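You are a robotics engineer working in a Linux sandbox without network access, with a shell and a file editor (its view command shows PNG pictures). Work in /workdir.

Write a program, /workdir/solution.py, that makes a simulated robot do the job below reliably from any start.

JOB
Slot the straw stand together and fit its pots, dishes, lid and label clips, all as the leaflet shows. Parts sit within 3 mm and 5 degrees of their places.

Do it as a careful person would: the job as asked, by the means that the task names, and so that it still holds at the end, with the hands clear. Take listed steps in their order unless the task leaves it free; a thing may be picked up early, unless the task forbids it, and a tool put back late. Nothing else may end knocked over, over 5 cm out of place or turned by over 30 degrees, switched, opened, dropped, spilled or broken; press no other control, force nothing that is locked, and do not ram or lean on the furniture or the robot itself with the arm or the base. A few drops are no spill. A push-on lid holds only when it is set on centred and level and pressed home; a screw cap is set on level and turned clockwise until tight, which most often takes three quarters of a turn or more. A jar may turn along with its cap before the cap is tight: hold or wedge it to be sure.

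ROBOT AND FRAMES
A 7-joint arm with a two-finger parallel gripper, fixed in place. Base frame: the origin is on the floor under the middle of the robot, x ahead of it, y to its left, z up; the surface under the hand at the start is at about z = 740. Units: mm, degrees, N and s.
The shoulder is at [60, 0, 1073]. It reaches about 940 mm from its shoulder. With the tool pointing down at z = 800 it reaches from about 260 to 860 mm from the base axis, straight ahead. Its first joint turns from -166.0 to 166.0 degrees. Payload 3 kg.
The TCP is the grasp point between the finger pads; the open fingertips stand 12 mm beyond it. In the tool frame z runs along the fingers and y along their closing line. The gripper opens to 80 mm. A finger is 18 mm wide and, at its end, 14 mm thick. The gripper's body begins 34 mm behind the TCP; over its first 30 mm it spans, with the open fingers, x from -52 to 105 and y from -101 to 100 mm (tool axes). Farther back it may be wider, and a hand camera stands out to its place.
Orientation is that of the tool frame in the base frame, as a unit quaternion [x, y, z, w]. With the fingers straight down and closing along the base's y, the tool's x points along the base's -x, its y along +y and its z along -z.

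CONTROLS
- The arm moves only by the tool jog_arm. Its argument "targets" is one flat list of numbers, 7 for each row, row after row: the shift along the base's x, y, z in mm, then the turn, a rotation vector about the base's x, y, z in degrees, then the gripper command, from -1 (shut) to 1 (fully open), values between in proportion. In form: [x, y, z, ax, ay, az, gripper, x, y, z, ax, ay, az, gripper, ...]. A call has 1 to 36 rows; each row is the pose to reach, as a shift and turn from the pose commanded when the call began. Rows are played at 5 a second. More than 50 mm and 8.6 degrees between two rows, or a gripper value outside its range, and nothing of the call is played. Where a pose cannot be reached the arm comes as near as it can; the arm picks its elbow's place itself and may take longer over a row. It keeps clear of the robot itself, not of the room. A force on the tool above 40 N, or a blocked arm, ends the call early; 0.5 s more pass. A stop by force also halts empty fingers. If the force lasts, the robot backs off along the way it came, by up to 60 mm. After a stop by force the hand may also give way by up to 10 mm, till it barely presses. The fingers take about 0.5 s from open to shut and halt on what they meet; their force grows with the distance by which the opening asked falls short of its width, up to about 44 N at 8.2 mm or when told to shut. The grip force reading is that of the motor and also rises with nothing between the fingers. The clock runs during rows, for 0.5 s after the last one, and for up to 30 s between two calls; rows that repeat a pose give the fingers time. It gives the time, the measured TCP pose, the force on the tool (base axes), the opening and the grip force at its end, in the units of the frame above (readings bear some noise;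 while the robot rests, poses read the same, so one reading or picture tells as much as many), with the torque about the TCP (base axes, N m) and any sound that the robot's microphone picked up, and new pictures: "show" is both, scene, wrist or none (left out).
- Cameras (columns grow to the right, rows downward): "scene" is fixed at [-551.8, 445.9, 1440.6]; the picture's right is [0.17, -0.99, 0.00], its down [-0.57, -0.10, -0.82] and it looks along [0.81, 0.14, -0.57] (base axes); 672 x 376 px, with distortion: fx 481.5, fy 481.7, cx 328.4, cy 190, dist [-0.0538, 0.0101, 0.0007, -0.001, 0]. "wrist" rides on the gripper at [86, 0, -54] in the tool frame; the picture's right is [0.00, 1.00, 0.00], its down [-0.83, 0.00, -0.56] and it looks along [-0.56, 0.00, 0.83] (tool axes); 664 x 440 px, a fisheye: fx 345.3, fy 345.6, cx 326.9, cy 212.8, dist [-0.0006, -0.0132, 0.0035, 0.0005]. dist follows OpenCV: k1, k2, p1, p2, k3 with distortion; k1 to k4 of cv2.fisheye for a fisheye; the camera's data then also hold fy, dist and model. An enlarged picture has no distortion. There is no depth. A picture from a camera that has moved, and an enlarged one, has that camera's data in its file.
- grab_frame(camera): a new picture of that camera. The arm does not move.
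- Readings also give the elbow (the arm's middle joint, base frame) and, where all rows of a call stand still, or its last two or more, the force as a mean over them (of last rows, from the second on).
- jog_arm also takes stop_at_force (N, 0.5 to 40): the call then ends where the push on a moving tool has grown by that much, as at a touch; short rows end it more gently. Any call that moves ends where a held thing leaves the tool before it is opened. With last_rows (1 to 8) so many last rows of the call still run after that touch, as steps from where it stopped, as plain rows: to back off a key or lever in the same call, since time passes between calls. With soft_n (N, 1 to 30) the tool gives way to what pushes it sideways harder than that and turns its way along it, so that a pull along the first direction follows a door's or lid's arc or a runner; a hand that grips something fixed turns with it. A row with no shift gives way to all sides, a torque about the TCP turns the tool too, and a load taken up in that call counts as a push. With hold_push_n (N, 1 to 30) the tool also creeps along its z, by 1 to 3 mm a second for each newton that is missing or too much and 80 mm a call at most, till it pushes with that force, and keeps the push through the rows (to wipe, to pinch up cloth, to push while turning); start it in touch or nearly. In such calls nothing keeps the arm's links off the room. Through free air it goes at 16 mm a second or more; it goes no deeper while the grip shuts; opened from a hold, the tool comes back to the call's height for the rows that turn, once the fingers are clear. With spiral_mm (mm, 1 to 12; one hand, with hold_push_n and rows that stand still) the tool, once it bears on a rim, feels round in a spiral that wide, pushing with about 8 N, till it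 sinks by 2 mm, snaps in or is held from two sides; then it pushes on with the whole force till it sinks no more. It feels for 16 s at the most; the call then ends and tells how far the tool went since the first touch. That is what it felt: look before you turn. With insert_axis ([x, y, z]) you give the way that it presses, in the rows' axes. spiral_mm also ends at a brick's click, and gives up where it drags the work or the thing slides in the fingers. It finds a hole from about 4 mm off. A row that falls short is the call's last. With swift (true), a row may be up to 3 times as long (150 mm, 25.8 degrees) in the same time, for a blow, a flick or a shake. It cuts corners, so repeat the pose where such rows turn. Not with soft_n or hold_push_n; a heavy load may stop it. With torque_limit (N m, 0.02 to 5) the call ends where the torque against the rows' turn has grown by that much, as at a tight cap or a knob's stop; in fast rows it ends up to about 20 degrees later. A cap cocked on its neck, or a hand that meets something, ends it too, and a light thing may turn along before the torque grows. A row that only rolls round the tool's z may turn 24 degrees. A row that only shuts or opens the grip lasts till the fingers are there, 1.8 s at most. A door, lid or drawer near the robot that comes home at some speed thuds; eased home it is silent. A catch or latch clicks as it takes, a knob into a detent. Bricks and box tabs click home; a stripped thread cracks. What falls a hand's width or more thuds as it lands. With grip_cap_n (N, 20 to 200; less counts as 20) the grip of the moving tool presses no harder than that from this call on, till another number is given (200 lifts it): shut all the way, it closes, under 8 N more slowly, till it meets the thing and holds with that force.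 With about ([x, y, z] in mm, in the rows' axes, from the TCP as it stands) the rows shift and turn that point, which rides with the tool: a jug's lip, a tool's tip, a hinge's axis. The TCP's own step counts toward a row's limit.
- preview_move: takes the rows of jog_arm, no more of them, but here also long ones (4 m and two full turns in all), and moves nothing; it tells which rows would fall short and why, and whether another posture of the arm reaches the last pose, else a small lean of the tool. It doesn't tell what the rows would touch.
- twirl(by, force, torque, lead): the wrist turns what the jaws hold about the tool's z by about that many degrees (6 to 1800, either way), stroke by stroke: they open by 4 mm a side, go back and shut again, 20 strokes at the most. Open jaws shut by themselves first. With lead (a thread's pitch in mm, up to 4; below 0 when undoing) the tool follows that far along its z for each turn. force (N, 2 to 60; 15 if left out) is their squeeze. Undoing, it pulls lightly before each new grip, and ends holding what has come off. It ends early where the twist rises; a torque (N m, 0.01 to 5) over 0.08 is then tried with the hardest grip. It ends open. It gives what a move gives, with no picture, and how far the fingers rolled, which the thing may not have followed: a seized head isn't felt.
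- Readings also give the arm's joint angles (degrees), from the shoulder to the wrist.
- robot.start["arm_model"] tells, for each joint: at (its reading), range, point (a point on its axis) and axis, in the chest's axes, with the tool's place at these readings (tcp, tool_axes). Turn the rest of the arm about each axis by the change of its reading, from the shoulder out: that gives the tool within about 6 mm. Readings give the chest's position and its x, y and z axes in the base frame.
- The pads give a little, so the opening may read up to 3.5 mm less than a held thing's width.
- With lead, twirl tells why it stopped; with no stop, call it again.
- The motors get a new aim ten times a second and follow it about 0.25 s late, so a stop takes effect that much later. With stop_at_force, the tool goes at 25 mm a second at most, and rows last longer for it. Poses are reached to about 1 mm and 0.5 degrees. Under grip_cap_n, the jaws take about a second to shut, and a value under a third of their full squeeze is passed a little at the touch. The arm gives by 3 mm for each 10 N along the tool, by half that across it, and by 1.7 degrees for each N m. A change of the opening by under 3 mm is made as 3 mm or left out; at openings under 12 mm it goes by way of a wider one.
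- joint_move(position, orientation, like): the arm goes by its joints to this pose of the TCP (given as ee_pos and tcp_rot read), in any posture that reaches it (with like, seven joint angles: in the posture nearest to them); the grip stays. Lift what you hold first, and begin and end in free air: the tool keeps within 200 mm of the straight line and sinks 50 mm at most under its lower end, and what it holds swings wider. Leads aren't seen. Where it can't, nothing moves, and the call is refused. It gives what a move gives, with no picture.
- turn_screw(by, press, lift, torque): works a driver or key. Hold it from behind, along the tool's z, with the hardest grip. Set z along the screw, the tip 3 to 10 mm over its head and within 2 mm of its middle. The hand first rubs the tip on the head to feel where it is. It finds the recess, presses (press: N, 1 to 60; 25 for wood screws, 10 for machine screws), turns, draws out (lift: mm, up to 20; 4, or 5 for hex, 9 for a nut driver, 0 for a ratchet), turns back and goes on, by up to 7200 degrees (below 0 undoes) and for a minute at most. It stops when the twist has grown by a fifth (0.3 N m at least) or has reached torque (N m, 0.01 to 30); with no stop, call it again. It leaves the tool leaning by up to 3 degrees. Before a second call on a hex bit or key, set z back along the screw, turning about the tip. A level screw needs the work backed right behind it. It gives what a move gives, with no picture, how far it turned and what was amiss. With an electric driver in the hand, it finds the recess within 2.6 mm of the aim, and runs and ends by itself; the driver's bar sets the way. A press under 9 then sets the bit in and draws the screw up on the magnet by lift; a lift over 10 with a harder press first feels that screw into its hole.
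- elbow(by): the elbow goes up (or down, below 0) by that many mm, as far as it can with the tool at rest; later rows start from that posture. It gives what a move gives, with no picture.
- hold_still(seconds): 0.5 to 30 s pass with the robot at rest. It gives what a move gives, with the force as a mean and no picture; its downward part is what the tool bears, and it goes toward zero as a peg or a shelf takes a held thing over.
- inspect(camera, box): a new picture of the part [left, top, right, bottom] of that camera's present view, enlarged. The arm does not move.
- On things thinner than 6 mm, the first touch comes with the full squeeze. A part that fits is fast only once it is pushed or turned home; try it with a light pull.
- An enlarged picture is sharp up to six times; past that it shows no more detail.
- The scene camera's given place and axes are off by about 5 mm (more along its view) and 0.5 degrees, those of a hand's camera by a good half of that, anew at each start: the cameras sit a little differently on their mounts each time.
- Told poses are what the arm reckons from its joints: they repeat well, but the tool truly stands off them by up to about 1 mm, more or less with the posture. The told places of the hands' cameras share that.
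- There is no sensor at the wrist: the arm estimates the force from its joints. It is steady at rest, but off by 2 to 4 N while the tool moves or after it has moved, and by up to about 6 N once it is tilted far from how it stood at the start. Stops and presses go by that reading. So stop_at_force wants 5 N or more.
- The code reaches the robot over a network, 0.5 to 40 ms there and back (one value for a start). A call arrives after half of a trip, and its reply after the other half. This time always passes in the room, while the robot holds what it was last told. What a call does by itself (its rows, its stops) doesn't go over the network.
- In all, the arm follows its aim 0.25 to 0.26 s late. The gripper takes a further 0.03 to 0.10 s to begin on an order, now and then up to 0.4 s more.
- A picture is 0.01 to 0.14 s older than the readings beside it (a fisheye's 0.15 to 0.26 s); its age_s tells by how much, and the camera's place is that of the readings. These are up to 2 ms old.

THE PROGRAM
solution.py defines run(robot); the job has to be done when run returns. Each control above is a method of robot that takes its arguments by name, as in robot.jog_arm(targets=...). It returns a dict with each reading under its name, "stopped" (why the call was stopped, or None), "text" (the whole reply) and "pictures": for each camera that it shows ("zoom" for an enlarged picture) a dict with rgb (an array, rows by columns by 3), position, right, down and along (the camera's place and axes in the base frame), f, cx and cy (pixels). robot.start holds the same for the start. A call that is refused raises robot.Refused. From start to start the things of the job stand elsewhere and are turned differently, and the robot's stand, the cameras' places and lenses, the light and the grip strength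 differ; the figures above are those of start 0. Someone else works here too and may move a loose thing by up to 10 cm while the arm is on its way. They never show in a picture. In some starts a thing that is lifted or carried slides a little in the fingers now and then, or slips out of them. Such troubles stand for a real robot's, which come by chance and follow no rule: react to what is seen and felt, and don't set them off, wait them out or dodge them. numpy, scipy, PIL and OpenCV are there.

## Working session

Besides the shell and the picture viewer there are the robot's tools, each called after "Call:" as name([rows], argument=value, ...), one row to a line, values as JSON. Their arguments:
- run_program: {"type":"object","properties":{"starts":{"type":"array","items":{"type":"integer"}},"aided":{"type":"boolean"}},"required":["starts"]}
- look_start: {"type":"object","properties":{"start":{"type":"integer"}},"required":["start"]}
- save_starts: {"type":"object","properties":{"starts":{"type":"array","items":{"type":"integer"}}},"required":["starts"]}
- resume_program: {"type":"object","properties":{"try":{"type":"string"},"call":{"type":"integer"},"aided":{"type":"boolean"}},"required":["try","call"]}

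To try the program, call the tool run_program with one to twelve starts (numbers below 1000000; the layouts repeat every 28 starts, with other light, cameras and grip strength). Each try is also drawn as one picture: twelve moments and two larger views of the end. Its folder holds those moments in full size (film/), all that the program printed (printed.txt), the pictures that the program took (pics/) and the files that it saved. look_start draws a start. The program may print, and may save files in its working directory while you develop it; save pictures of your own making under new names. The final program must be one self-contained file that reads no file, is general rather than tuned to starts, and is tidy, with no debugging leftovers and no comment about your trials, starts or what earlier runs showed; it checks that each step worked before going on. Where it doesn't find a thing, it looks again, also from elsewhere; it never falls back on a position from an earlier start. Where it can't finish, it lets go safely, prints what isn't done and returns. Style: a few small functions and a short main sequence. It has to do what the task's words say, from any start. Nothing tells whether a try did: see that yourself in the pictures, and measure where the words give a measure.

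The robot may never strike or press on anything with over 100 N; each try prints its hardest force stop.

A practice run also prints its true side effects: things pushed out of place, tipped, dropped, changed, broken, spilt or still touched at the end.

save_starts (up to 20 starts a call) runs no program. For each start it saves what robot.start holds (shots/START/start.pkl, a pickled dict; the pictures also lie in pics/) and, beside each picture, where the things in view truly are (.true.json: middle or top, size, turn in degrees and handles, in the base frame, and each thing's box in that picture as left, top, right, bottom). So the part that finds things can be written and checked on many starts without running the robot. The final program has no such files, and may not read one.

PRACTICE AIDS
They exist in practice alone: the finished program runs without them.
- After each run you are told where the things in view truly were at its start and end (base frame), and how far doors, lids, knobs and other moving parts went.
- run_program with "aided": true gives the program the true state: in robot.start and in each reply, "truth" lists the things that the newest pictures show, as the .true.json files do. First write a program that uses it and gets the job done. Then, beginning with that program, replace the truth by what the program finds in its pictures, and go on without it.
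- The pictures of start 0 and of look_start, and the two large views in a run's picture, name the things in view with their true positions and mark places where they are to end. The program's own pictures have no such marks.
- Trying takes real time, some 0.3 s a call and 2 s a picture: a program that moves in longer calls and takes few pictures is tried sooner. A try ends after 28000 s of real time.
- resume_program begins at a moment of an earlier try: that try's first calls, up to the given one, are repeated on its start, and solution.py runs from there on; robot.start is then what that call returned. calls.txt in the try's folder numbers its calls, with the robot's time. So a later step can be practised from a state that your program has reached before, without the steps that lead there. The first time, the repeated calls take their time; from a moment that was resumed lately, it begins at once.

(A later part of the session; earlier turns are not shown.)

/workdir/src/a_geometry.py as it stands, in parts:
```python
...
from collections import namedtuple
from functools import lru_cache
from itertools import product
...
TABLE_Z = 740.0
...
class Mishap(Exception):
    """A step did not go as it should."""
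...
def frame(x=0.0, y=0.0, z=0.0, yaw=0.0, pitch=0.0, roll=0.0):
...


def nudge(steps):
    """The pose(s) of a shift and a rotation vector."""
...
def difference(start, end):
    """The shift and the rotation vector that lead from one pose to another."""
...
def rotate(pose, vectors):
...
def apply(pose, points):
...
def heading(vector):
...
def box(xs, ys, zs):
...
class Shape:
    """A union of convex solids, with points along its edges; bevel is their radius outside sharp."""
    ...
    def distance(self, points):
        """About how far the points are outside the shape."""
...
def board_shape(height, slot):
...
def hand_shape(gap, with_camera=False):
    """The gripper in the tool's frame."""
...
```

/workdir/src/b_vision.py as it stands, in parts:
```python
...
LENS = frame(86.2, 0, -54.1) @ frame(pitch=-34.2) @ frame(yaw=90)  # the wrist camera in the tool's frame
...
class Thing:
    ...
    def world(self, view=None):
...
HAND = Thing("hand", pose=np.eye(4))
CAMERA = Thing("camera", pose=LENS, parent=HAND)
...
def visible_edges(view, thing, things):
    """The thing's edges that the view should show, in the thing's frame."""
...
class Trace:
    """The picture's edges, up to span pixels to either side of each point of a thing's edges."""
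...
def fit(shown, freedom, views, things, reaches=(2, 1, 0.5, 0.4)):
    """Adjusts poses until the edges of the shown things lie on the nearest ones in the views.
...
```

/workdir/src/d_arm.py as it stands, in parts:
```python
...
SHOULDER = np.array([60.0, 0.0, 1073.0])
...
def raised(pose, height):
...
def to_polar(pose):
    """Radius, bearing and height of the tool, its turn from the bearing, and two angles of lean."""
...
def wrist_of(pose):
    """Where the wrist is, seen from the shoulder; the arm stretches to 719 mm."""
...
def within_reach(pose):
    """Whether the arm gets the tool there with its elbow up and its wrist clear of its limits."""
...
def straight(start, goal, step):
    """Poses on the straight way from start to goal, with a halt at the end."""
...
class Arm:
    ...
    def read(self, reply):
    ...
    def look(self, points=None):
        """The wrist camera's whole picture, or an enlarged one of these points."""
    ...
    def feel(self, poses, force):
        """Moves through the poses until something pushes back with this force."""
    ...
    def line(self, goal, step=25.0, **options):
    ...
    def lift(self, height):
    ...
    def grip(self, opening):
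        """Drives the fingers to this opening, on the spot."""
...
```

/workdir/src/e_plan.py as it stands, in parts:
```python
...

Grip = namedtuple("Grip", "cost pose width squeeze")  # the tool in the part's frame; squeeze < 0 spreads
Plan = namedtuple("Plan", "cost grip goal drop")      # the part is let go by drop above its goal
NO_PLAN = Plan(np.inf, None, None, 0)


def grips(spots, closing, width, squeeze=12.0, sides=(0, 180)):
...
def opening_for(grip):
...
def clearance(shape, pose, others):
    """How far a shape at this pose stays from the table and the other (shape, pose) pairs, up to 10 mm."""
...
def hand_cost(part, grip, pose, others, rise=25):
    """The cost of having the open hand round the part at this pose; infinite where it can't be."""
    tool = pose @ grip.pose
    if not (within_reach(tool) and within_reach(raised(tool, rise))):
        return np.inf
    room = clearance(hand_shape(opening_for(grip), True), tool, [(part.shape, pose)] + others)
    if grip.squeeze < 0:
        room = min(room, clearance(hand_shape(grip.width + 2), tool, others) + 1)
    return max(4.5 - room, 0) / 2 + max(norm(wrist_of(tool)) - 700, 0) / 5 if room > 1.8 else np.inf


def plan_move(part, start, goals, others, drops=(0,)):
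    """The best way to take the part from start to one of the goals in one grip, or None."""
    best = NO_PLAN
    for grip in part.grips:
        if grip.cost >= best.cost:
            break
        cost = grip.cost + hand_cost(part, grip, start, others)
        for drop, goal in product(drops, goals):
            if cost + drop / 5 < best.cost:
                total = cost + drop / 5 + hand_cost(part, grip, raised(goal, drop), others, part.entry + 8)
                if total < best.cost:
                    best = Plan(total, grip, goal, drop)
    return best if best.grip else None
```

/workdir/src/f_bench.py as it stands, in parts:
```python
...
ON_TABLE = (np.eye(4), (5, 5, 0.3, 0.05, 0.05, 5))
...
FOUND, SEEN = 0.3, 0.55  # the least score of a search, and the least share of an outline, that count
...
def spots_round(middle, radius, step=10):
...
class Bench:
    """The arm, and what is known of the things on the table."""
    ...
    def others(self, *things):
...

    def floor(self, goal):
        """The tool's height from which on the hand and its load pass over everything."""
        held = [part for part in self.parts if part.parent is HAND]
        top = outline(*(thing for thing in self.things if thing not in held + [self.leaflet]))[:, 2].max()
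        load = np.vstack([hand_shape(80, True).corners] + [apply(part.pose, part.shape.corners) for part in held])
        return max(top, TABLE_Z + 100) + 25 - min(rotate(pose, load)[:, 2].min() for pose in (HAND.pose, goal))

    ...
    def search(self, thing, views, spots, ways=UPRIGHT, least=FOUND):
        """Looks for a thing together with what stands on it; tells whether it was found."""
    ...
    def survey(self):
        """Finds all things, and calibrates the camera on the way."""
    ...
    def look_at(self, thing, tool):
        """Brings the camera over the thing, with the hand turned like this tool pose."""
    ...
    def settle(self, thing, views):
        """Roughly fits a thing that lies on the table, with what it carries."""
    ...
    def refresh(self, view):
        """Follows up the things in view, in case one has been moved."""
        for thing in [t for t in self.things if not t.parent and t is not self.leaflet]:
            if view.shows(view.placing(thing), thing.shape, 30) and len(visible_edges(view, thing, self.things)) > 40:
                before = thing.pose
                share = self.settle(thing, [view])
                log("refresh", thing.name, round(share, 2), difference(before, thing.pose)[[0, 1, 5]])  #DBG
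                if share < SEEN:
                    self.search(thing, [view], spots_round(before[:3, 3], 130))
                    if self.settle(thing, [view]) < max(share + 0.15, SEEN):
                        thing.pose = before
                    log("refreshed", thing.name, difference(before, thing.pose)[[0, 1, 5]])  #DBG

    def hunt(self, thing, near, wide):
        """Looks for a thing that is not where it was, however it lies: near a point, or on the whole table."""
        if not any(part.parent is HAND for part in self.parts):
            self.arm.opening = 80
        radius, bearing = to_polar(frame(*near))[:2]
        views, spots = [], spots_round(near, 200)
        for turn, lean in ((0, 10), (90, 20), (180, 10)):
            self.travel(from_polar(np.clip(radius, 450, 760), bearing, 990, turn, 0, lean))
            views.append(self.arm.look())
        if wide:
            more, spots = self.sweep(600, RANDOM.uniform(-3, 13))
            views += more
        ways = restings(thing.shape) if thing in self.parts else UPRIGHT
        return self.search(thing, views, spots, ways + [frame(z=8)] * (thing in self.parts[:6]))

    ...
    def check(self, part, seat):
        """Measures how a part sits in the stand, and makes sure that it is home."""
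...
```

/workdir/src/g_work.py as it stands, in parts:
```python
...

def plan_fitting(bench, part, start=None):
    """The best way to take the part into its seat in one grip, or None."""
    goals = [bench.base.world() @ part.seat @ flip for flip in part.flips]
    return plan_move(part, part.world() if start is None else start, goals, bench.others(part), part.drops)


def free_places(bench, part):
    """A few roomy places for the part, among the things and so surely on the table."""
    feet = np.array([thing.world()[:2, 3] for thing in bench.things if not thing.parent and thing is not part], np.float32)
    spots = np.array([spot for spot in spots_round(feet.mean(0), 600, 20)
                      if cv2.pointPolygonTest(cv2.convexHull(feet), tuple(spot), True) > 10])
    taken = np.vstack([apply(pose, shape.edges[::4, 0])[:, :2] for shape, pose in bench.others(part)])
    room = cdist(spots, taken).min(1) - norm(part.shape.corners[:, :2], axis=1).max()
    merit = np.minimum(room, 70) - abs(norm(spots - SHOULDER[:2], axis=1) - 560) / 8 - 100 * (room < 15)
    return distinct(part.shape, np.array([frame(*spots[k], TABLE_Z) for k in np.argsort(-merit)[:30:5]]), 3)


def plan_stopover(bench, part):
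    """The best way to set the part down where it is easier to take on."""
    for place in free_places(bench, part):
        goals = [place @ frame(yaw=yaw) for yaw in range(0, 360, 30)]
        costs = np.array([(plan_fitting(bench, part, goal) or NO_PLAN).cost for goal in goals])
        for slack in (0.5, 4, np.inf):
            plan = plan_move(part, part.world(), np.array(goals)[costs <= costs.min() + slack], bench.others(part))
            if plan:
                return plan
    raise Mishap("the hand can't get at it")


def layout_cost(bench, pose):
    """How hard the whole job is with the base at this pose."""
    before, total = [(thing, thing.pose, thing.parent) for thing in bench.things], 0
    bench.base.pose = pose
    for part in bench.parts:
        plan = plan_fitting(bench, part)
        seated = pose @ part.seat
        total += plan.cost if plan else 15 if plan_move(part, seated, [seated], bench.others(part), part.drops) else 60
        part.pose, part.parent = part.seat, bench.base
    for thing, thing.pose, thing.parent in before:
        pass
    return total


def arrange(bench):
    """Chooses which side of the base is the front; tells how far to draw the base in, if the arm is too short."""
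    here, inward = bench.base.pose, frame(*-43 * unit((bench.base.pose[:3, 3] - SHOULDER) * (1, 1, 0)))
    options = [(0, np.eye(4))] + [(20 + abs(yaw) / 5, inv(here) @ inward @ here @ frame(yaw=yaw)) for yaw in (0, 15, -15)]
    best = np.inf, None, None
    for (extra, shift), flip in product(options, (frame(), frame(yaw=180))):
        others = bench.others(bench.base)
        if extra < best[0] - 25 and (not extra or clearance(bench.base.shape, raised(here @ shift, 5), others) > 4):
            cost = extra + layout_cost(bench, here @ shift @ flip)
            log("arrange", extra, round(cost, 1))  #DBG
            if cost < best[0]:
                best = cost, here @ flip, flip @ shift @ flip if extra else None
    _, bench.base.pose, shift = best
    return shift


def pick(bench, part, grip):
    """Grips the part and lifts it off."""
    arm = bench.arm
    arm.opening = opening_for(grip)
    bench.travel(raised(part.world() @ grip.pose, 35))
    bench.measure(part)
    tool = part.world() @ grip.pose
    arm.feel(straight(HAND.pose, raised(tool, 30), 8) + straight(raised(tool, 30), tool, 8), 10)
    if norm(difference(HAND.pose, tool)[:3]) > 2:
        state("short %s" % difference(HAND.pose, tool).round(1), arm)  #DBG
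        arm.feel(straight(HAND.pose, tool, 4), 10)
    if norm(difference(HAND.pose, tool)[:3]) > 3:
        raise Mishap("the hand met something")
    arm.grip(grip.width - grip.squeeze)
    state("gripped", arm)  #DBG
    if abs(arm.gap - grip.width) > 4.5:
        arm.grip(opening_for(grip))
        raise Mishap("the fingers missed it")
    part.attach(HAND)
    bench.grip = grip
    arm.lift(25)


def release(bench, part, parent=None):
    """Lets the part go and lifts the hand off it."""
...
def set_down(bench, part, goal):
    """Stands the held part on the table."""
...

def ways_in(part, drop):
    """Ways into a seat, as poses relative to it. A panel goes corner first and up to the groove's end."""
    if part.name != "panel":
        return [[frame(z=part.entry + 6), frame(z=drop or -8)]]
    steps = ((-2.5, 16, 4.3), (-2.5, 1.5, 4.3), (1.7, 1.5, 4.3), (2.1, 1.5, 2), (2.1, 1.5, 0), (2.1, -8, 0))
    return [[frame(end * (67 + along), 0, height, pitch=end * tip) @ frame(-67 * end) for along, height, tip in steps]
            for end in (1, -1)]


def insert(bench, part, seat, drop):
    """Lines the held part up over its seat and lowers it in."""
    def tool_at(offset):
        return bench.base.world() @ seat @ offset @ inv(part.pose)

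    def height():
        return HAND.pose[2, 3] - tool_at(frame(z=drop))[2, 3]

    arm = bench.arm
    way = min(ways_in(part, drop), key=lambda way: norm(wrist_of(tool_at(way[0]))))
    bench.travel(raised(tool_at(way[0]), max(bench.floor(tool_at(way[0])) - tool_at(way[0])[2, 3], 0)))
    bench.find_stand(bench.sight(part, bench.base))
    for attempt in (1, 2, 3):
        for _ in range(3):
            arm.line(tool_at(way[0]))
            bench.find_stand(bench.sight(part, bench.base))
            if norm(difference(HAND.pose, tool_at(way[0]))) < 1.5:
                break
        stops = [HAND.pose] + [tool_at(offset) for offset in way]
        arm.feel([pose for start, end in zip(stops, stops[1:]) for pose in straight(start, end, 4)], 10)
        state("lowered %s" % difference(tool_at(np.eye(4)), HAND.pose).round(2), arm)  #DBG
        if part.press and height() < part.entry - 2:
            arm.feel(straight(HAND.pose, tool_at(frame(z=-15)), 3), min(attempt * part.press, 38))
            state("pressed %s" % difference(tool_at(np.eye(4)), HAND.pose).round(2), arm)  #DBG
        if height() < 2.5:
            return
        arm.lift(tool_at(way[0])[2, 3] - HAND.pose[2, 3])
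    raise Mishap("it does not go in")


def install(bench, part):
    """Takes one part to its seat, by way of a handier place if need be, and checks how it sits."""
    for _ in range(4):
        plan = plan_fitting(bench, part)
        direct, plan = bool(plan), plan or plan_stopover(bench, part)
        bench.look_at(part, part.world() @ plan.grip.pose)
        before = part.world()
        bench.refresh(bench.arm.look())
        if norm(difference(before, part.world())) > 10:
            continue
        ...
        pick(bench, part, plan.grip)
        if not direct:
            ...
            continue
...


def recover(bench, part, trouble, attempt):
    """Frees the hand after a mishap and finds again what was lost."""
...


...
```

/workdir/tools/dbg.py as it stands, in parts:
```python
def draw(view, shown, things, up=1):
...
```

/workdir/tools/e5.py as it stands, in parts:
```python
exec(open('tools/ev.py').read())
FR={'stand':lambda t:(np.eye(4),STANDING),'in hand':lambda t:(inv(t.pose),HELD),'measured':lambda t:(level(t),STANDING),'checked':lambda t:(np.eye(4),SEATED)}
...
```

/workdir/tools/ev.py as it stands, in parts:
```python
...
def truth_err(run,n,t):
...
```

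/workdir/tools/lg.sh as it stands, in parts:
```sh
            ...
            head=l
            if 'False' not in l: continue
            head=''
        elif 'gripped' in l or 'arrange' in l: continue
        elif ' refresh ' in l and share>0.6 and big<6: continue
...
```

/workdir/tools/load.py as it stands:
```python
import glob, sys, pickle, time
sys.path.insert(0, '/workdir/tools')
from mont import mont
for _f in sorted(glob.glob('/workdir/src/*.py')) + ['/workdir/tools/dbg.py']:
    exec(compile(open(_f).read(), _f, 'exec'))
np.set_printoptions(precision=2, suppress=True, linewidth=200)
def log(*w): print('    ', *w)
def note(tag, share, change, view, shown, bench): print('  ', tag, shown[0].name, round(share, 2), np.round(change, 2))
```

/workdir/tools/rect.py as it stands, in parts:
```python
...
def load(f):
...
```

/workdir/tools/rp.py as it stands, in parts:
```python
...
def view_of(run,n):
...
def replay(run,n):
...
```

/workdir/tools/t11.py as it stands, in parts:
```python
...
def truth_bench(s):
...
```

View /workdir/runs/014_start35/film.png

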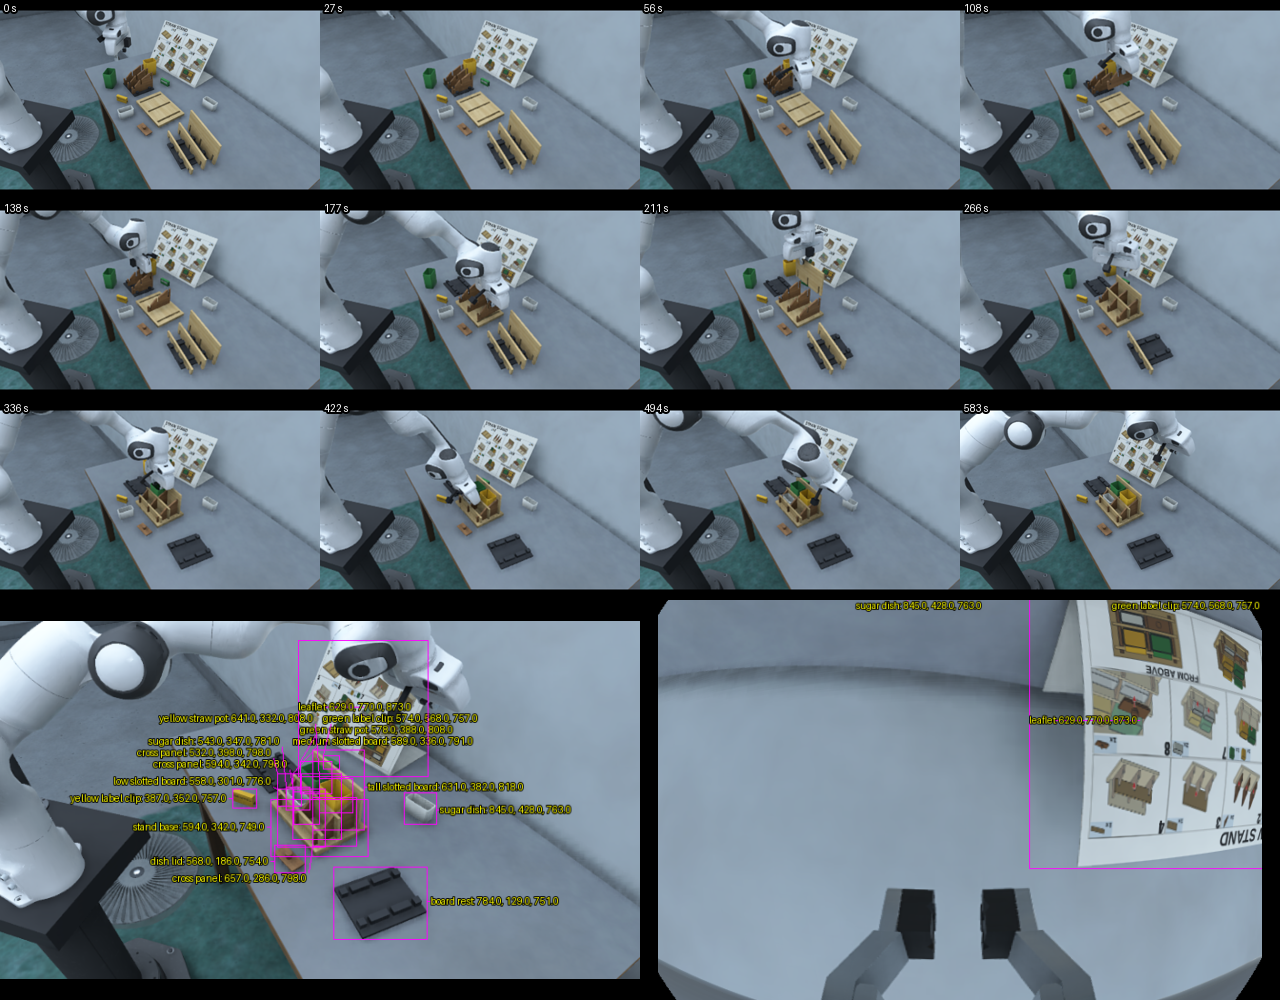

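```bash
cd /workdir; grep -n "short" runs/014_start35/printed.txt | head -1; grep -B3 -m1 "short" runs/014_start35/printed.txt | cut -c1-150; cat > solution.py <<'E'
import numpy as np
def run(robot):
    def show(r): print(r['ee_pos'], r['contact_force'], r['moment'], r['joint angles'], r.get('elbow'), r['stopped'])
    show(robot.start)
    print(robot.preview_move(targets=[v for k in range(1,9) for v in (0,0,k*-3,0,0,0,-0.62)])['text'][:900])
    for k in range(3):
        show(robot.jog_arm(targets=[0,0,-2,0,0,0,-0.62]*3, show='both' if k==2 else 'none'))
    r=robot.inspect(camera='wrist',box=[230,220,430,400])
E
```

```text
142:       short [-0.6 -0.8 -3.2  0.1 -0.1 -0. ] F [2.0, -1.2, -0.3] gap 15.4 j [35, 80, -13, 40, 45, 34, -52] 
     refresh dish 0.94 [ 0.36 -2.12  1.3 ]
     == dish False 15.5 3 -35.0 [35.5  3.5 49.5] 0 [876.  31. 790.  25.   0. -35.] [808.  42. 790. -42.   0. -35.]
   59 measured dish 1.00 [ 0.35 -0.06 -0.23  0.01 -0.   -0.63] t=448
       short [-0.6 -0.8 -3.2  0.1 -0.1 -0. ] F [2.0, -1.2, -0.3] gap 15.4 j [35, 80, -13, 40, 45, 34, -52] 
```

Call:
resume_program(try="014_start35", call=243)

```text
start 35: the program ran to its end; ended at 454 s after 5 calls; force stops 0; side effects: stand tall is still touched; picture: runs/015_start35/film.png
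truly, at the start (base frame, mm): stand base middle [598.0, 344.0, 749.0], turned 139.0 degrees; cross panel middle [389.0, 537.0, 798.0], turned -42.0 degrees; low slotted board middle [744.0, 96.0, 766.0], turned -52.0 degrees; cross panel middle [427.0, 502.0, 798.0], turned -42.0 degrees; medium slotted board middle [785.0, 129.0, 781.0], turned -52.0 degrees; cross panel middle [466.0, 467.0, 798.0], turned -42.0 degrees; tall slotted board middle [825.0, 161.0, 808.0], turned -52.0 degrees; green straw pot middle [266.0, 471.0, 790.0], turned -87.0 degrees; sugar dish middle [451.0, 252.0, 763.0], turned -137.0 degrees; green label clip middle [574.0, 568.0, 757.0], turned -29.0 degrees; yellow straw pot middle [453.0, 653.0, 790.0], turned -139.0 degrees; sugar dish middle [845.0, 428.0, 763.0], turned -34.0 degrees; yellow label clip middle [387.0, 352.0, 757.0], turned -11.0 degrees; dish lid middle [568.0, 186.0, 754.0], turned 144.0 degrees; panel rest middle [427.0, 502.0, 751.0], turned 48.0 degrees
truly, at the end (base frame, mm): stand base middle [594.0, 342.0, 749.0], turned 138.0 degrees; cross panel middle [594.0, 342.0, 798.0], turned -42.0 degrees; low slotted board middle [559.0, 301.0, 776.0], turned 138.0 degrees; cross panel middle [532.0, 398.0, 798.0], turned -42.0 degrees; medium slotted board middle [589.0, 336.0, 791.0], turned 138.0 degrees; cross panel middle [657.0, 286.0, 798.0], turned -42.0 degrees; tall slotted board middle [630.0, 383.0, 818.0], turned -42.0 degrees; green straw pot middle [578.0, 388.0, 808.0], turned -42.0 degrees; sugar dish middle [543.0, 347.0, 781.0], turned -42.0 degrees; yellow straw pot middle [641.0, 332.0, 808.0], turned 138.0 degrees; sugar dish middle [845.0, 428.0, 763.0], turned -34.0 degrees; yellow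 label clip middle [387.0, 352.0, 757.0], turned -11.0 degrees; dish lid middle [568.0, 186.0, 754.0], turned 144.0 degrees; board rest middle [784.0, 129.0, 751.0], turned -51.0 degrees; leaflet middle [629.0, 770.0, 873.0], turned -33.0 degrees; panel rest middle [427.0, 502.0, 751.0], turned 48.0 degrees
[814.9, 446.6, 792.4] [2.0, -1.2, -0.3] [-0.15, 0.11, -0.04] [35.0, 80.1, -12.9, 40.0, 45.3, 33.7, -51.7] [337.0, 171.0, 1048.2] None
every row is in reach
[815.4, 448.2, 793.8] [1.3, -1.6, -0.9] [0.01, 0.16, -0.12] [34.9, 80.7, -12.9, 38.9, 45.1, 33.9, -51.4] [336.9, 171.1, 1044.8] None
[816.0, 448.3, 794.3] [0.6, -0.9, -1.6] [0.0, -0.02, -0.21] [34.8, 80.8, -12.8, 38.7, 45.1, 33.7, -51.4] [337.0, 170.9, 1044.0] None
[816.3, 449.4, 795.3] [1.5, -1.0, -2.1] [-0.08, 0.08, -0.11] [34.8, 81.3, -12.8, 37.7, 44.9, 34.0, -51.2] [337.0, 170.1, 1041.2] None
```

```bash
cd /workdir; cat > tools/fk.py <<'E'
exec(open('/workdir/tools/rp.py').read())
import re
M=pickle.load(open('/workdir/shots/0/start.pkl','rb'))['arm_model']
def fk(q):
    T=frame(z=1073); out=[]
    for a,a0,p,ax in zip(q,M['at'],M['point'],M['axis']):
        out.append((apply(T,np.array([p]))[0],rotate(T,np.array(ax))))
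        T=T@frame(*p)@nudge([0,0,0,*(np.array(ax)*(a-a0))])@frame(*-np.array(p))
    E=np.eye(4); E[:3,:3]=np.array(M['tool_axes']).T; E[:3,3]=M['tcp']
    return out,T@E
if __name__=='__main__':
    rows=[]
    for f in glob.glob('/workdir/runs/01[234]_*/printed.txt'):
        for l in open(f):
            m=re.search(r' j (\[.*\])',l)
            if m:
                q=eval(m[1]); J,T=fk(q); w=J[5][0]; est=wrist_of(T)+SHOULDER; P=to_polar(T)
                lean=np.degrees(np.arccos(-T[2,2]))
                rows.append([lean,q[4],q[5],*(w-est),norm(w-est),85*J[5][1][2],w[2],J[3][0][2],P[0]])
    rows=np.array(rows); rows=rows[np.argsort(-rows[:,6])]
    print('lean j5 j6 dx dy dz dist capz wz elbowz r'); print(rows[:14].round()); print(np.percentile(rows[:,6],[50,80,90,95]))
    J,T=fk([35.0, 80.1, -12.9, 40.0, 45.3, 33.7, -51.7]); print(J[5],J[3][0],wrist_of(T)+SHOULDER,T[:3,3])
    tb=frame(631,382,758,-42); 
    for k in (-40,0,40,85): print(k,board_shape(120,45.5).distance(apply(inv(tb),(J[5][0]+k*J[5][1])[None])))
    for k in (50,100,200): print('fore',k,board_shape(120,45.5).distance(apply(inv(tb),(J[5][0]-k*J[4][1])[None])))
E
python3 tools/fk.py
```

```text
lean j5 j6 dx dy dz dist capz wz elbowz r
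[[  20.   62.   22.   57.   43.   25.   76.   29.  990. 1294.  588.]
 [  20.   44.   -6.  -31.   56.   19.   67.   28.  976. 1320.  491.]
 [  20.   53.    7.  -15.   64.   15.   67.   26.  989. 1306.  586.]
 [  20.   43.   -6.  -31.   55.   18.   66.   28.  976. 1320.  493.]
 [  20.   58.   25.   54.   32.   19.   66.   28.  981. 1255.  663.]
 [  20.   53.    7.  -16.   62.   13.   65.   24.  982. 1298.  596.]
 [  20.   53.   14.   -7.   63.   17.   65.   27.  987. 1289.  616.]
 [  20.  -43.    0.   34.  -46.   12.   59.  -24.  963. 1298.  571.]
 [  14.  -39.   15.   48.  -27.   14.   57.  -20.  969. 1314.  493.]
 [  21.  -47.    7.   48.  -25.    5.   55.  -17.  977. 1286.  619.]
 [  20.   42.   22.   23.   38.    8.   45.   21.  979. 1231.  722.]
 [  20.  -29.   41.   23.  -35.   13.   43.  -21.  998. 1289.  564.]
 [  20.   40.   18.   18.   39.    5.   43.   17.  976. 1241.  705.]
 [  20.  -21.   15.   29.  -27.   14.   42.  -28.  990. 1327.  465.]]
[ 9.87 20.61 30.11 38.72]
(array([665.77, 351.61, 931.41]), array([-0.15,  0.88,  0.45])) [ 336.93  171.34 1048.09] [676.78 322.14 918.86] [815.3  446.63 792.74]
-40 [35.55]
0 [53.41]
40 [71.27]
85 [91.37]
fore 50 [77.69]
fore 100 [101.98]
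fore 200 [156.89]/workdir/tools/fk.py:18: RuntimeWarning: invalid value encountered in arccos
  lean=np.degrees(np.arccos(-T[2,2]))
```

```bash
cd /workdir; sed -n '/== low board/,/== green pot/p' runs/014_start29/printed.txt | cut -c1-220; sed -n '165,172p' runs/014_start29/calls.txt; sed -n '/== lid/,/== green clip/p' runs/014_start31/printed.txt | cut -c1-200; grep calibrated runs/014_*/printed.txt
```

```text
     == low board True 2.8 8 0.0 [40.  0. 36.] 0 [674.  15. 784. 130.  -0.   0.] [603.  38. 794. 100.  -0.   0.]
   40 measured low board 1.00 [-0.83 -0.61  0.06 -0.   -0.    0.1 ] t=291
       gripped F [0.7, 0.7, -1.0] gap 7.2 j [16, 45, -1, 97, 1, 38, -131] 
   TRUTH low board held off [ 1. -0. -3.] at [509.0, 394.0, 918.0] yaw -43.0 tilt 3 believed 0 pic 41
   41 in hand low board 1.00 [ 0.78  0.16  0.8   0.23  0.6  -0.04] t=301
   41 stand base 0.90 [ 0.14 -0.16  0.17 -0.01] t=301
   TRUTH low board held off [-0.  0. -2.] at [509.0, 395.0, 816.0] yaw -43.0 tilt 3 believed 0 pic 42
   42 in hand low board 0.99 [0.18 0.   0.12 0.02 0.34 0.02] t=304
   42 stand base 0.97 [-0.32  0.23  0.19 -0.08] t=304
   EVENT call 169 t=308 stopped in row 15: the force on the tool passed its limit at 40 N (the readings are from after the stop); the commanded pose is now the measured one [] [537.8, 366.4, 794.2] gap 7.2
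       lowered [-0.28 -0.76  0.46  0.62  0.44  0.2 ] F [-0.3, -1.2, -2.4] gap 7.2 j [33, 34, 4, 114, -2, 32, -99] stopped in row 15:
   43 stand base 0.90 [ 0.2  -0.36 -0.39  0.31] t=315
   43 checked low board 0.95 [-0.03 -0.05 -0.57 -0.35  0.38  0.16] t=315
     refresh green pot 0.6 [-1.43 -0.88 -0.23]
     refresh lid 0.63 [-0.47 -0.11 -0.15]
     refresh green clip 0.99 [ 0.91 -0.43 -0.21]
     refresh yellow clip 1.0 [0.24 0.87 0.27]
     refresh dish 0.79 [-0.92 -1.06  0.19]
     == green pot True 0.7 40 0.0 [ 0.  0. 99.] 0 [570.  66. 839. 150.   0.  -0.] [671.  46. 857.   2.  -0.  -0.]
165 301.3 s inspect
166 303.3 s jog_arm
167 304.3 s hold_still
168 304.4 s inspect
169 308.0 s jog_arm
170 309.3 s jog_arm
171 310.9 s jog_arm
172 314.0 s jog_arm
     == lid True 1.5 17.4 0.0 [ 0.  0. 28.] 0 [499.  29. 768.  67.  -0.   0.] [711.  44. 824. -82.  -0.  -0.]
   65 measured lid 0.93 [-0.69  1.05  0.13  0.    0.   -0.4 ] t=522
       gripped F [1.9, -0.6, -0.4] gap 16.8 j [22, 27, 6, 136, -10, 18, -58] 
   66 in hand lid 0.96 [-0.24 -0.    0.02 -0.06 -0.64  0.  ] t=535
   66 stand base 0.86 [-0.03  0.13 -0.31  0.26] t=535
   67 in hand lid 0.96 [ 0.07  0.07 -0.25 -0.06 -0.19  0.02] t=538
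   67 stand base 0.83 [-0.3   0.2   0.05 -0.09] t=538
       lowered [-2.54  2.27 10.15  0.32  0.03  0.41] F [0.8, -1.6, 1.0] gap 16.9 j [43, 45, 1, 86, 1, 48, 81] stopped in row 11:
       pressed [-0.24  2.17  3.15  0.28 -0.08  0.27] F [1.9, -0.3, 1.8] gap 16.9 j [43, 46, 0, 86, 1, 48, 81] stopped in row 8: 
   TRUTH lid held off [ 0. -2.  2.] at [578.0, 489.0, 846.0] yaw -129.0 tilt 14 believed 0 pic 68
   68 in hand lid 0.95 [ -4.16  -0.05  -2.22   0.2  -12.27  -0.26] t=547
   68 stand base 0.90 [ 0.51 -0.07  0.18  0.17] t=547
   69 in hand lid 0.94 [ 0.47 -0.   -0.18 -0.04  0.03  0.06] t=550
   69 stand base 0.84 [-0.28 -0.13 -0.29  0.01] t=550
       lowered [ 0.19  1.17  1.53 -0.22 -0.12  0.07] F [-0.2, -1.9, -0.1] gap 16.9 j [36, 48, 6, 83, 10, 52, 72] stopped in row 13:
       pressed [ 0.69  0.77  1.03 -0.   -0.56  0.12] F [-5.8, -3.7, 26.2] gap 16.9 j [36, 48, 6, 83, 10, 52, 72] 
   70 stand base 0.78 [ 0.17  0.39  0.71 -0.04] t=564
   70 checked lid 0.74 [ 0.24  0.85  0.88 -0.05 -0.02 -0.3 ] t=564
     refresh base 0.84 [ 1.29 -1.29 -0.03]
     refresh panel rest 0.87 [-2.07  1.82 -1.73]
     refresh green clip 1.0 [-0.38 -0.08  0.12]
     == green clip True 0.0 14.6 0.0 [ 0.  0. 28.] 0 [586.  77. 768. -29.   0.  -0.] [728.  37. 894.  15.  -0.  -0.]
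runs/014_start29/printed.txt:   10 calibrated base 0.95 [ 2.87  3.84 -7.98  0.11  0.38  0.03] t=66
runs/014_start31/printed.txt:   10 calibrated base 0.86 [-1.78 -0.18  0.56 -0.01 -0.15 -0.01] t=68
runs/014_start35/printed.txt:   10 calibrated base 0.99 [-2.38 -0.86  4.05  0.07  0.27  0.12] t=62
runs/014_start43/printed.txt:   10 calibrated base 0.98 [ 4.36 -1.06 -4.03 -0.22 -0.16  0.05] t=64
```

```bash
cd /workdir; cat > tools/e6.py <<'E'
exec(open('tools/ev.py').read())
# redo the calibration offline, show per-view share
for run in sys.argv[1:]:
    b,v=replay(run,7); views=[view_of(run,n) for n in range(8,13)]
    print(run,'camera before',difference(LENS,CAMERA.pose))
    b,v=replay(run,12); print('base guess',truth_err(run,10,b.base))
    b2,_=replay(run,13); print('  result',difference(LENS,CAMERA.pose),truth_err(run,10,b.base)); 
    for v in views: 
        m=Trace(v,b.base,visible_edges(v,b.base,b.things),8); ok=(m.strength>.04); off=np.where(ok,abs(m.offsets),99).min(1)/m.scale
        print('   ',v.number,len(off),'median %.2f'%np.median(off[m.outline]),'in .5: %.2f'%(off[m.outline]<.5).mean(),end=';')
    print()
    cv2.imwrite('/tmp/c_%s.png'%run,np.hstack([draw(v,[b.base],b.things) for v in views[1:4]]))
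E
python3 tools/e6.py 014_start31 014_start29
```

```text
014_start31 camera before [0. 0. 0. 0. 0. 0.]
base guess [-0.18  4.14  0.   -0.24  0.  ]
  result [-1.78 -0.18  0.56 -0.01 -0.15 -0.01] [ 0.58 -0.27 -0.   -0.18  0.07]
    8 772 median 0.57 in .5: 0.49;    9 731 median 0.07 in .5: 0.99;    10 892 median 0.08 in .5: 0.80;    11 718 median 0.07 in .5: 0.91;    12 892 median 0.12 in .5: 0.92;
014_start29 camera before [0. 0. 0. 0. 0. 0.]
base guess [ 0.93  4.5   0.   -0.23  0.  ]
  result [ 2.87  3.84 -7.98  0.11  0.38  0.03] [ 0.32  0.33 -0.08 -0.22  0.04]
    8 892 median 0.09 in .5: 0.82;    9 892 median 0.06 in .5: 0.90;    10 732 median 0.06 in .5: 1.00;    11 892 median 0.12 in .5: 1.00;    12 734 median 0.06 in .5: 0.99;
```

```bash
cd /workdir; cat > tools/e7.py <<'E'
exec(open('tools/ev.py').read())
run=sys.argv[1]; b,_=replay(run,13); C=CAMERA.pose; P=b.base.pose
views=[view_of(run,n) for n in range(8,13)]
cv2.imwrite('/tmp/m.png',np.hstack([draw(v,[b.base],b.things) for v in views[:2]]))
for v in views:
    b.base.pose=P; s=fit([b.base],{b.base:(np.eye(4),(3,3,3,.3,.3,2))},[v],b.things); print(v.number,round(s,2),difference(P,b.base.pose),to_polar(v.hand))
for sub in ([0,1,2,3,4],[1,2,3,4]):
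    b.base.pose=P; CAMERA.pose=C
    s=fit([b.base],{b.base: ON_TABLE, CAMERA: (np.eye(4), (3, 3, 3, 0.4, 0.4, 0.4))},[views[k] for k in sub],b.things,(2,1.2,.8,.5,.4,.4)); print(s,difference(LENS,CAMERA.pose),difference(P,b.base.pose))
E
python3 tools/e7.py 014_start31
```

```text
8 0.99 [ 0.71 -0.56 -0.07 -0.13 -0.07 -0.01] [676.75  39.71 999.4  180.25  -0.16   0.  ]
9 1.0 [ 0.09  0.14  0.11 -0.05 -0.11  0.03] [677.14  39.78 900.78 179.69  -0.24  -0.18]
10 0.93 [-0.4   0.27 -0.13 -0.16 -0.2   0.03] [677.03  39.75 899.88  90.21   0.27   0.08]
11 0.99 [-0.01  0.13 -0.16 -0.06 -0.1   0.01] [676.09  39.68 899.79  -0.1   -0.05  -0.2 ]
12 0.96 [-0.02 -0.15 -0.08 -0.15 -0.05 -0.02] [676.8   39.78 899.84 -89.97  -0.03   0.24]
0.8700764256319812 [-1.79 -0.23  0.56 -0.03 -0.15 -0.01] [-0.01  0.01 -0.01 -0.04 -0.    0.  ]
0.9422665716322167 [-1.84 -0.42  0.51 -0.08 -0.13  0.  ] [-0.02  0.01 -0.01 -0.03 -0.   -0.01]
```

```bash
cd /workdir; python3 - <<'E'
s=open('src/e_plan.py').read()
s=s.replace('''NO_PLAN = Plan(np.inf, None, None, 0)
''','''NO_PLAN = Plan(np.inf, None, None, 0)
WRIST = Shape([box((-85, 85), (-85, 85), (-80, 80))], spacing=10.0)
''')
s=s.replace('''    room = clearance(hand_shape(opening_for(grip), True), tool, [(part.shape, pose)] + others)
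''','''    if clearance(WRIST, frame(*SHOULDER + wrist_of(tool), to_polar(tool)[1]), others) < 0:
        return np.inf
    room = clearance(hand_shape(opening_for(grip), True), tool, [(part.shape, pose)] + others)
''')
s=s.replace("return best if best.grip else None","return best").replace('in one grip, or None."""','in one grip; its cost is infinite if there is none."""')
s=s.replace('''Grip = namedtuple("Grip", "cost pose width squeeze")  # the tool in the part's frame; squeeze < 0 spreads''','''Grip = namedtuple("Grip", "cost pose width squeeze")  # the tool in the part's frame; squeeze < 0 spreads''')
open('src/e_plan.py','w').write(s)

s=open('src/a_geometry.py').read()
s=s.replace("from functools","from contextlib import contextmanager\nfrom functools")
open('src/a_geometry.py','w').write(s)

s=open('src/f_bench.py').read()
old=s[s.index("                if share < SEEN:\n                    self.search(thing, [view]"):s.index("    def hunt(")]
s=s.replace(old,'''                if share < SEEN:
                    found = self.search(thing, [view], spots_round(before[:3, 3], 130))
                    if not found or self.settle(thing, [view]) < max(share + 0.15, SEEN):
                        thing.pose = before
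                    log("refreshed", thing.name, difference(before, thing.pose)[[0, 1, 5]])  #DBG

''')
s=s.replace('''    def floor(self, goal):''','''    @contextmanager
    def foreseen(self, part, base_pose=None):
        """For planning: the table as it will be when it is this part's turn."""
        earlier = self.parts[:self.parts.index(part)]
        before = [(thing, thing.pose, thing.parent) for thing in [self.base] + earlier]
        self.base.pose = self.base.pose if base_pose is None else base_pose
        for other in earlier:
            other.pose, other.parent = other.seat, self.base
        yield
        for thing, pose, parent in before:
            thing.pose, thing.parent = pose, parent

    def floor(self, goal):''')
open('src/f_bench.py','w').write(s)

s=open('src/g_work.py').read()
old=s[s.index("def plan_fitting("):s.index("def free_places(")]
s=s.replace(old,'''def plan_fitting(bench, part, start):
    """The best way to take the part from start into its seat in one grip."""
    goals = [bench.base.world() @ part.seat @ flip for flip in part.flips]
    return plan_move(part, start, goals, bench.others(part), part.drops)


''')
old=s[s.index("def plan_stopover("):s.index("def arrange(")]
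s=s.replace(old,'''def plan_stopover(bench, part):
    """The best way to set the part down where it is easier to take on."""
    for place in free_places(bench, part):
        goals = np.array([place @ frame(yaw=yaw) for yaw in range(0, 360, 30)])
        with bench.foreseen(part):
            costs = np.array([plan_fitting(bench, part, goal).cost for goal in goals])
        for slack in (0.5, 4, np.inf):
            plan = plan_move(part, part.world(), goals[costs <= costs.min() + slack], bench.others(part))
            if plan.grip:
                return plan
    raise Mishap("the hand can't get at it")


def fitting_cost(bench, part, base_pose):
    """How hard it will be to fit the part with the base at this pose."""
    with bench.foreseen(part, base_pose):
        plan, seated = plan_fitting(bench, part, part.world()), base_pose @ part.seat
        return plan.cost if plan.grip else 15 if plan_fitting(bench, part, seated).grip else 60


def shut_in(bench, part):
    """Whether the stand will bar the way to the part by the time that it is its turn."""
    with bench.foreseen(part):
        return not plan_move(part, part.world(), [part.world()], bench.others(part)).grip


''')
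s=s.replace("cost = extra + layout_cost(bench, here @ shift @ flip)","cost = extra + sum(fitting_cost(bench, part, here @ shift @ flip) for part in bench.parts)")
old=s[s.index("def ways_in("):s.index("    arm = bench.arm\n    way = min(")]
s=s.replace(old,'''def ways_in(part, drop):
    """Ways into a seat, as poses relative to it. A panel goes corner first and up to the groove's end."""
    if part.name == "panel":
        steps = ((-2.5, 16, 4.3), (-2.5, 1.5, 4.3), (1.7, 1.5, 4.3), (2.1, 1.5, 2), (2.1, 1.5, 0), (2.1, -6, 0))
        return [[frame(end * (67 + along), 0, height, pitch=end * tip) @ frame(-67 * end) for along, height, tip in steps]
                for end in (1, -1)]
    if part.name == "lid":
        return [[frame(0, -2, 34), frame(0, -2, 16), frame(z=11), frame(z=-6)]]
    return [[frame(z=part.entry + 6), frame(z=drop + 5), frame(z=drop or -6)]]


def insert(bench, part, flip, drop):
    """Lines the held part up over its seat and lowers it in."""
    def tool_at(offset):
        return bench.base.world() @ part.seat @ offset @ flip @ inv(part.pose)

    def height():
        return HAND.pose[2, 3] - tool_at(frame(z=drop))[2, 3]

''')
s=s.replace('''        stops = [HAND.pose] + [tool_at(offset) for offset in way]
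        arm.feel([pose for start, end in zip(stops, stops[1:]) for pose in straight(start, end, 4)], 10)
''','''        stops = [HAND.pose] + [tool_at(offset) for offset in way]
        arm.feel([pose for start, end in zip(stops, stops[1:]) for pose in straight(start, end, 2.5 if end is stops[-1] else 4)], 10)
''')
old=s[s.index("def install("):s.index("def recover(")]
s=s.replace(old,'''def fetch(bench, part, planner):
    """Has a fresh look at the part and its neighbours, picks it up as planned, and returns the plan."""
    for _ in range(4):
        plan, before = planner(bench, part), part.world()
        bench.look_at(part, before @ plan.grip.pose)
        bench.refresh(bench.arm.look())
        if norm(difference(before, part.world())) < 10:
            log("==", part.name, planner.__name__, round(plan.cost, 1), plan.grip.width, to_polar(plan.grip.pose)[5].round(), plan.grip.pose[:3, 3], plan.drop, to_polar(part.world() @ plan.grip.pose).round(), to_polar(plan.goal @ plan.grip.pose).round())  #DBG
            pick(bench, part, plan.grip)
            return plan
    raise Mishap("it does not stay put")


def plan_next(bench, part):
    plan = plan_fitting(bench, part, part.world())
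    return plan if plan.grip else plan_stopover(bench, part)


def bring_in(bench, part):
    set_down(bench, part, fetch(bench, part, plan_stopover).goal)


def install(bench, part):
    """Takes one part to its seat, by way of a handier place if need be, and checks how it sits."""
    for _ in range(4):
        plan = fetch(bench, part, plan_next)
        offs = [norm(difference(bench.base.world() @ part.seat @ flip, plan.goal)) for flip in part.flips]
        if plan.goal[2, 3] > TABLE_Z + 4:
            break
        set_down(bench, part, plan.goal)
    else:
        raise Mishap("no grip takes it to its seat")
    flip = part.flips[np.argmin(offs)]
    insert(bench, part, flip, plan.drop)
    if bench.shift is not None:
        bench.arm.line(bench.base.pose @ bench.shift @ inv(bench.base.pose) @ HAND.pose, 4, stop_at_force=15)
        bench.base.pose, bench.shift = bench.base.pose @ bench.shift, None
    release(bench, part, bench.base)
    part.pose = part.seat @ flip
    bench.check(part, part.pose)


''')
old=s[s.index("def run(robot)"):]
s=s.replace(old,'''def persevere(step, bench, part):
    """Does a step with a part, and after a mishap recovers and tries again."""
    trouble = None
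    for attempt in range(6):
        try:
            if trouble:
                recover(bench, part, trouble, attempt - 1)
            return step(bench, part)
        except Mishap as mishap:
            print(f"{part.name}: {mishap}")
            trouble = mishap
    raise Mishap(f"the {part.name} could not be placed")


def run(robot):
    bench = Bench(robot)
    done = []
    try:
        bench.survey()
        bench.shift = arrange(bench)
        for part in bench.parts[6:]:
            if shut_in(bench, part):
                persevere(bring_in, bench, part)
        for part in bench.parts:
            persevere(install, bench, part)
            done.append(part)
    except (Mishap, robot.Refused) as trouble:
        print(f"Stopped: {trouble}. Not fitted:", ", ".join(part.name for part in bench.parts if part not in done))
    bench.arm.lift(1050 - HAND.pose[2, 3])
''')
open('src/g_work.py','w').write(s)
s=open('tools/lg.sh').read()
s=s.replace("if 'False' not in l: continue","if 'stopover' not in l: continue").replace("elif 'gripped' in l","elif 'TRUTH leaflet' in l or 'gripped' in l")
open('tools/lg.sh','w').write(s)
s=open('tools/t11.py').read()
s=s[:s.index("if __name__")]+'''def show(tag,b,p,w,t0): print('  ',tag,p.name,round(w.cost,1),'w',w.grip.width,'lean',to_polar(w.grip.pose)[5].round(),to_polar(w.goal)[:2].round(),'%.0fs'%(time.time()-t0))
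if __name__=='__main__':
  log=lambda *a:None
  for s in map(int,sys.argv[1:]):
    b=truth_bench(s); t0=time.time(); shift=arrange(b); print(s,None if shift is None else difference(np.eye(4),shift),'%.0fs'%(time.time()-t0))
    b.parts=[p for p in b.parts]; skip=[p for p in b.parts if p.world()[1,3]==-600]
    try:
      for p in b.parts[6:]:
        if p not in skip and shut_in(b,p):
            t0=time.time(); w=plan_stopover(b,p); p.pose=w.goal; show('EARLY',b,p,w,t0)
      for k,p in enumerate(b.parts):
        for _ in range(3 if p not in skip else 0):
            t0=time.time(); w=plan_next(b,p)
            if w.goal[2,3]>744: break
            p.pose=w.goal; p.parent=None; show('stopover',b,p,w,t0)
        if w.cost>9 and p not in skip: show('costly',b,p,w,t0)
        if k==0 and shift is not None: b.base.pose=b.base.pose@shift
        p.pose,p.parent=p.seat,b.base
    except Mishap as e: print('  FAIL',p.name,e)
'''
open('tools/t11.py','w').write(s)
E
export OMP_NUM_THREADS=1; (timeout 570 python3 tools/t11.py 0 1 2 3 4 5 6 7 8 9 > /tmp/a.txt 2>&1 &  timeout 570 python3 tools/t11.py 10 11 12 13 14 15 16 17 18 19 > /tmp/b.txt 2>&1; wait); cat /tmp/a.txt /tmp/b.txt
```

```text
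0 None 4s
1 None 8s
   stopover dish 3.0 w 40 lean 10.0 [580.  64.] 11s
2 None 8s
3 None 3s
4 None 3s
5 None 3s
6 None 7s
7 None 6s
   EARLY dish 15.2 w 3 lean -40.0 [509.  56.] 8s
8 None 7s
9 [ -9.04 -42.04   0.     0.     0.     0.  ] 33s
10 None 8s
   stopover dish 2.4 w 40 lean -10.0 [714.  63.] 10s
   stopover lid 3.3 w 17.4 lean -5.0 [673.  17.] 8s
   stopover lid 1.5 w 17.4 lean 0.0 [673.  17.] 8s
   stopover lid 1.5 w 17.4 lean 0.0 [673.  17.] 8s
11 None 7s
12 None 2s
13 None 3s
14 None 9s
15 None 15s
   stopover dish 2.3 w 36 lean 5.0 [788.  40.] 10s
   stopover dish 9.1 w 3 lean -20.0 [568.  28.] 11s
16 None 7s
17 None 6s
   stopover dish 4.0 w 3 lean -10.0 [529.   6.] 8s
18 None 7s
19 None 5s
   stopover dish 9.3 w 3 lean -15.0 [504.  27.] 7s
```

```bash
cd /workdir; grep "==" runs/013_start10/printed.txt | cut -c1-140; cat > /tmp/t.py <<'E'
__name__='x'
exec(open('tools/t11.py').read())
b=truth_bench(10); arrange(b)
for flip in (frame(),frame(yaw=180)):
    P=b.base.pose@flip; print(to_polar(P)[:2],heading(P[:,1])-to_polar(P)[1],[round(fitting_cost(b,p,P),1) for p in b.parts])
p=b.parts[10]
with b.foreseen(p):
    g=b.base.pose@p.seat; L=[]
    for gr in p.grips:
      for f in p.flips:
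        t=g@f@gr.pose; L.append((round(clearance(hand_shape(opening_for(gr),True),t,b.others(p)),1),within_reach(t),within_reach(raised(t,36)),round(clearance(WRIST, frame(*SHOULDER + wrist_of(t), to_polar(t)[1]), b.others(p))),round(gr.cost,1),to_polar(t).round().tolist(),round(norm(wrist_of(t)))))
    for l in sorted([l for l in L if l[0]>1.8],key=lambda l:l[4])[:8]: print(l)
E
python3 /tmp/t.py
```

```text
     == panel True 0.0 8 0.0 [18.  0. 73.] 0 [705.  55. 821. 164.  -0.   0.] [655.  32. 821.  12.   0.  -0.]
     == panel True 0.0 8 0.0 [18.  0. 73.] 0 [693.  51. 821. 168.  -0.   0.] [675.  25. 821.  19.   0.  -0.]
     == panel True 0.0 8 0.0 [18.  0. 73.] 0 [685.  47. 821. 173.  -0.   0.] [641.  39. 821.   4.   0.   0.]
     == tall board True 0.0 8 0.0 [-40.   0. 112.] 0 [739.  12. 860. -52.  -0.   0.] [624.  27. 870. 106.   0.  -0.]
     == medium board True 7.0 8 0.0 [40.  0. 63.] 26 [755.   5. 811. 135.  -0.   0.] [668.  35. 821. -82.   0.   0.]
     == low board True 2.8 8 0.0 [40.  0. 36.] 0 [721.   2. 784. 138.   0.   0.] [714.  36. 794. -83.  -0.   0.]
     == green pot True 0.3 40.2 0.0 [ 0.  0. 99.] 0 [498.  51. 839.  11.  -0.   0.] [654.  28. 857.  15.   0.   0.]
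     == yellow pot True 0.3 40.2 0.0 [ 0.  0. 99.] 0 [675.  64. 839. 106.  -0.   0.] [638.  35. 857. 188.  -0.  -0.]
     == dish True 4.5 39.6 20.0 [ 0.  0. 48.] 0 [575.  18. 788. 165.  -0.  20.] [707.  29. 806.  14.   0.  20.]
     == dish True 4.5 39.6 20.0 [ 0.  0. 48.] 0 [819.  35. 788. 167.   0.  20.] [691.  36. 806.   7.   0.  20.]
     == lid False 3.5 17.4 -10.0 [ 0.  0. 28.] 0 [794.  42. 768.  -7.   0. -10.] [803.  61. 768. -31.  -0. -10.]
     == lid True 2.6 17.4 10.0 [ 0.  0. 28.] 0 [804.  61. 768. 179.   0.  10.] [706.  29. 826.  14.   0.  10.]
     == green clip True 0.3 14.6 -5.0 [ 0.  0. 28.] 0 [533.  36. 768. -29.   0.  -5.] [625.  27. 894. -74.  -0.  -5.]
     == yellow clip True 0.0 14.6 0.0 [ 0.  0. 28.] 0 [749.  69. 768.  -5.  -0.   0.] [607.  35. 894.  98.   0.  -0.]
     arrange 0 51.8
     arrange 0 46.5
[671.83  31.8 ] -167.79746317902823 [0.0, np.float64(0.7), 0.0, np.float64(0.0), np.float64(7.0), np.float64(2.7), np.float64(0.7), np.float64(0.7), np.float64(4.7), 15, 15, 0.0, 0.0]
[671.83  31.8 ] 12.202536820971751 [3.0, 0.0, 3.0, np.float64(0.0), np.float64(7.0), np.float64(2.8), np.float64(0.7), np.float64(0.7), np.float64(4.7), 15, 15, 0.0, 0.0]
(np.float64(5.8), np.False_, np.False_, 10, 0.0, [712.0, 29.0, 822.0, 195.0, -0.0, 0.0], 625)
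(np.float64(5.8), np.False_, np.False_, 10, 0.0, [712.0, 29.0, 822.0, 195.0, -0.0, 0.0], 625)
(np.float64(5.0), np.False_, np.False_, 10, 0.3, [712.0, 29.0, 822.0, 195.0, -0.0, -5.0], 643)
(np.float64(3.3), np.False_, np.False_, 10, 0.3, [712.0, 29.0, 822.0, 195.0, 0.0, 5.0], 609)
(np.float64(5.0), np.False_, np.False_, 10, 0.3, [712.0, 29.0, 822.0, 195.0, -0.0, -5.0], 643)
(np.float64(3.3), np.False_, np.False_, 10, 0.3, [712.0, 29.0, 822.0, 195.0, 0.0, 5.0], 609)
(np.float64(4.8), np.False_, np.False_, 10, 0.7, [712.0, 29.0, 822.0, 195.0, 0.0, -10.0], 661)
(np.float64(4.8), np.True_, np.True_, 10, 0.7, [712.0, 29.0, 822.0, 15.0, -0.0, 10.0], 661)
```

```bash
cd /workdir; cat > /tmp/t.py <<'E'
__name__='x'
exec(open('tools/t11.py').read())
b=truth_bench(10); arrange(b)
p=b.parts[10]
with b.foreseen(p):
    for pl in free_places(b,p):
        print(to_polar(pl)[:2],np.array([plan_fitting(b,p,pl@frame(yaw=y)).cost for y in range(0,360,30)]))
    for t in b.things:
        if not t.parent: print(t.name,to_polar(t.pose)[:2])
E
python3 /tmp/t.py
```

```text
     arrange 0 51.8
     arrange 0 46.5
[672.99  16.9 ] [inf inf inf inf inf inf inf inf inf inf inf inf]
[574.37  28.67] [inf inf inf inf inf inf inf inf inf inf inf inf]
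[608.11  43.11] [inf inf inf inf inf inf inf inf inf inf inf inf]
base [671.83  31.8 ]
panel rest [674.    51.16]
board rest [727.34   6.95]
lid [793.92  41.78]
green clip [533.47  35.92]
yellow clip [749.12  68.71]
```

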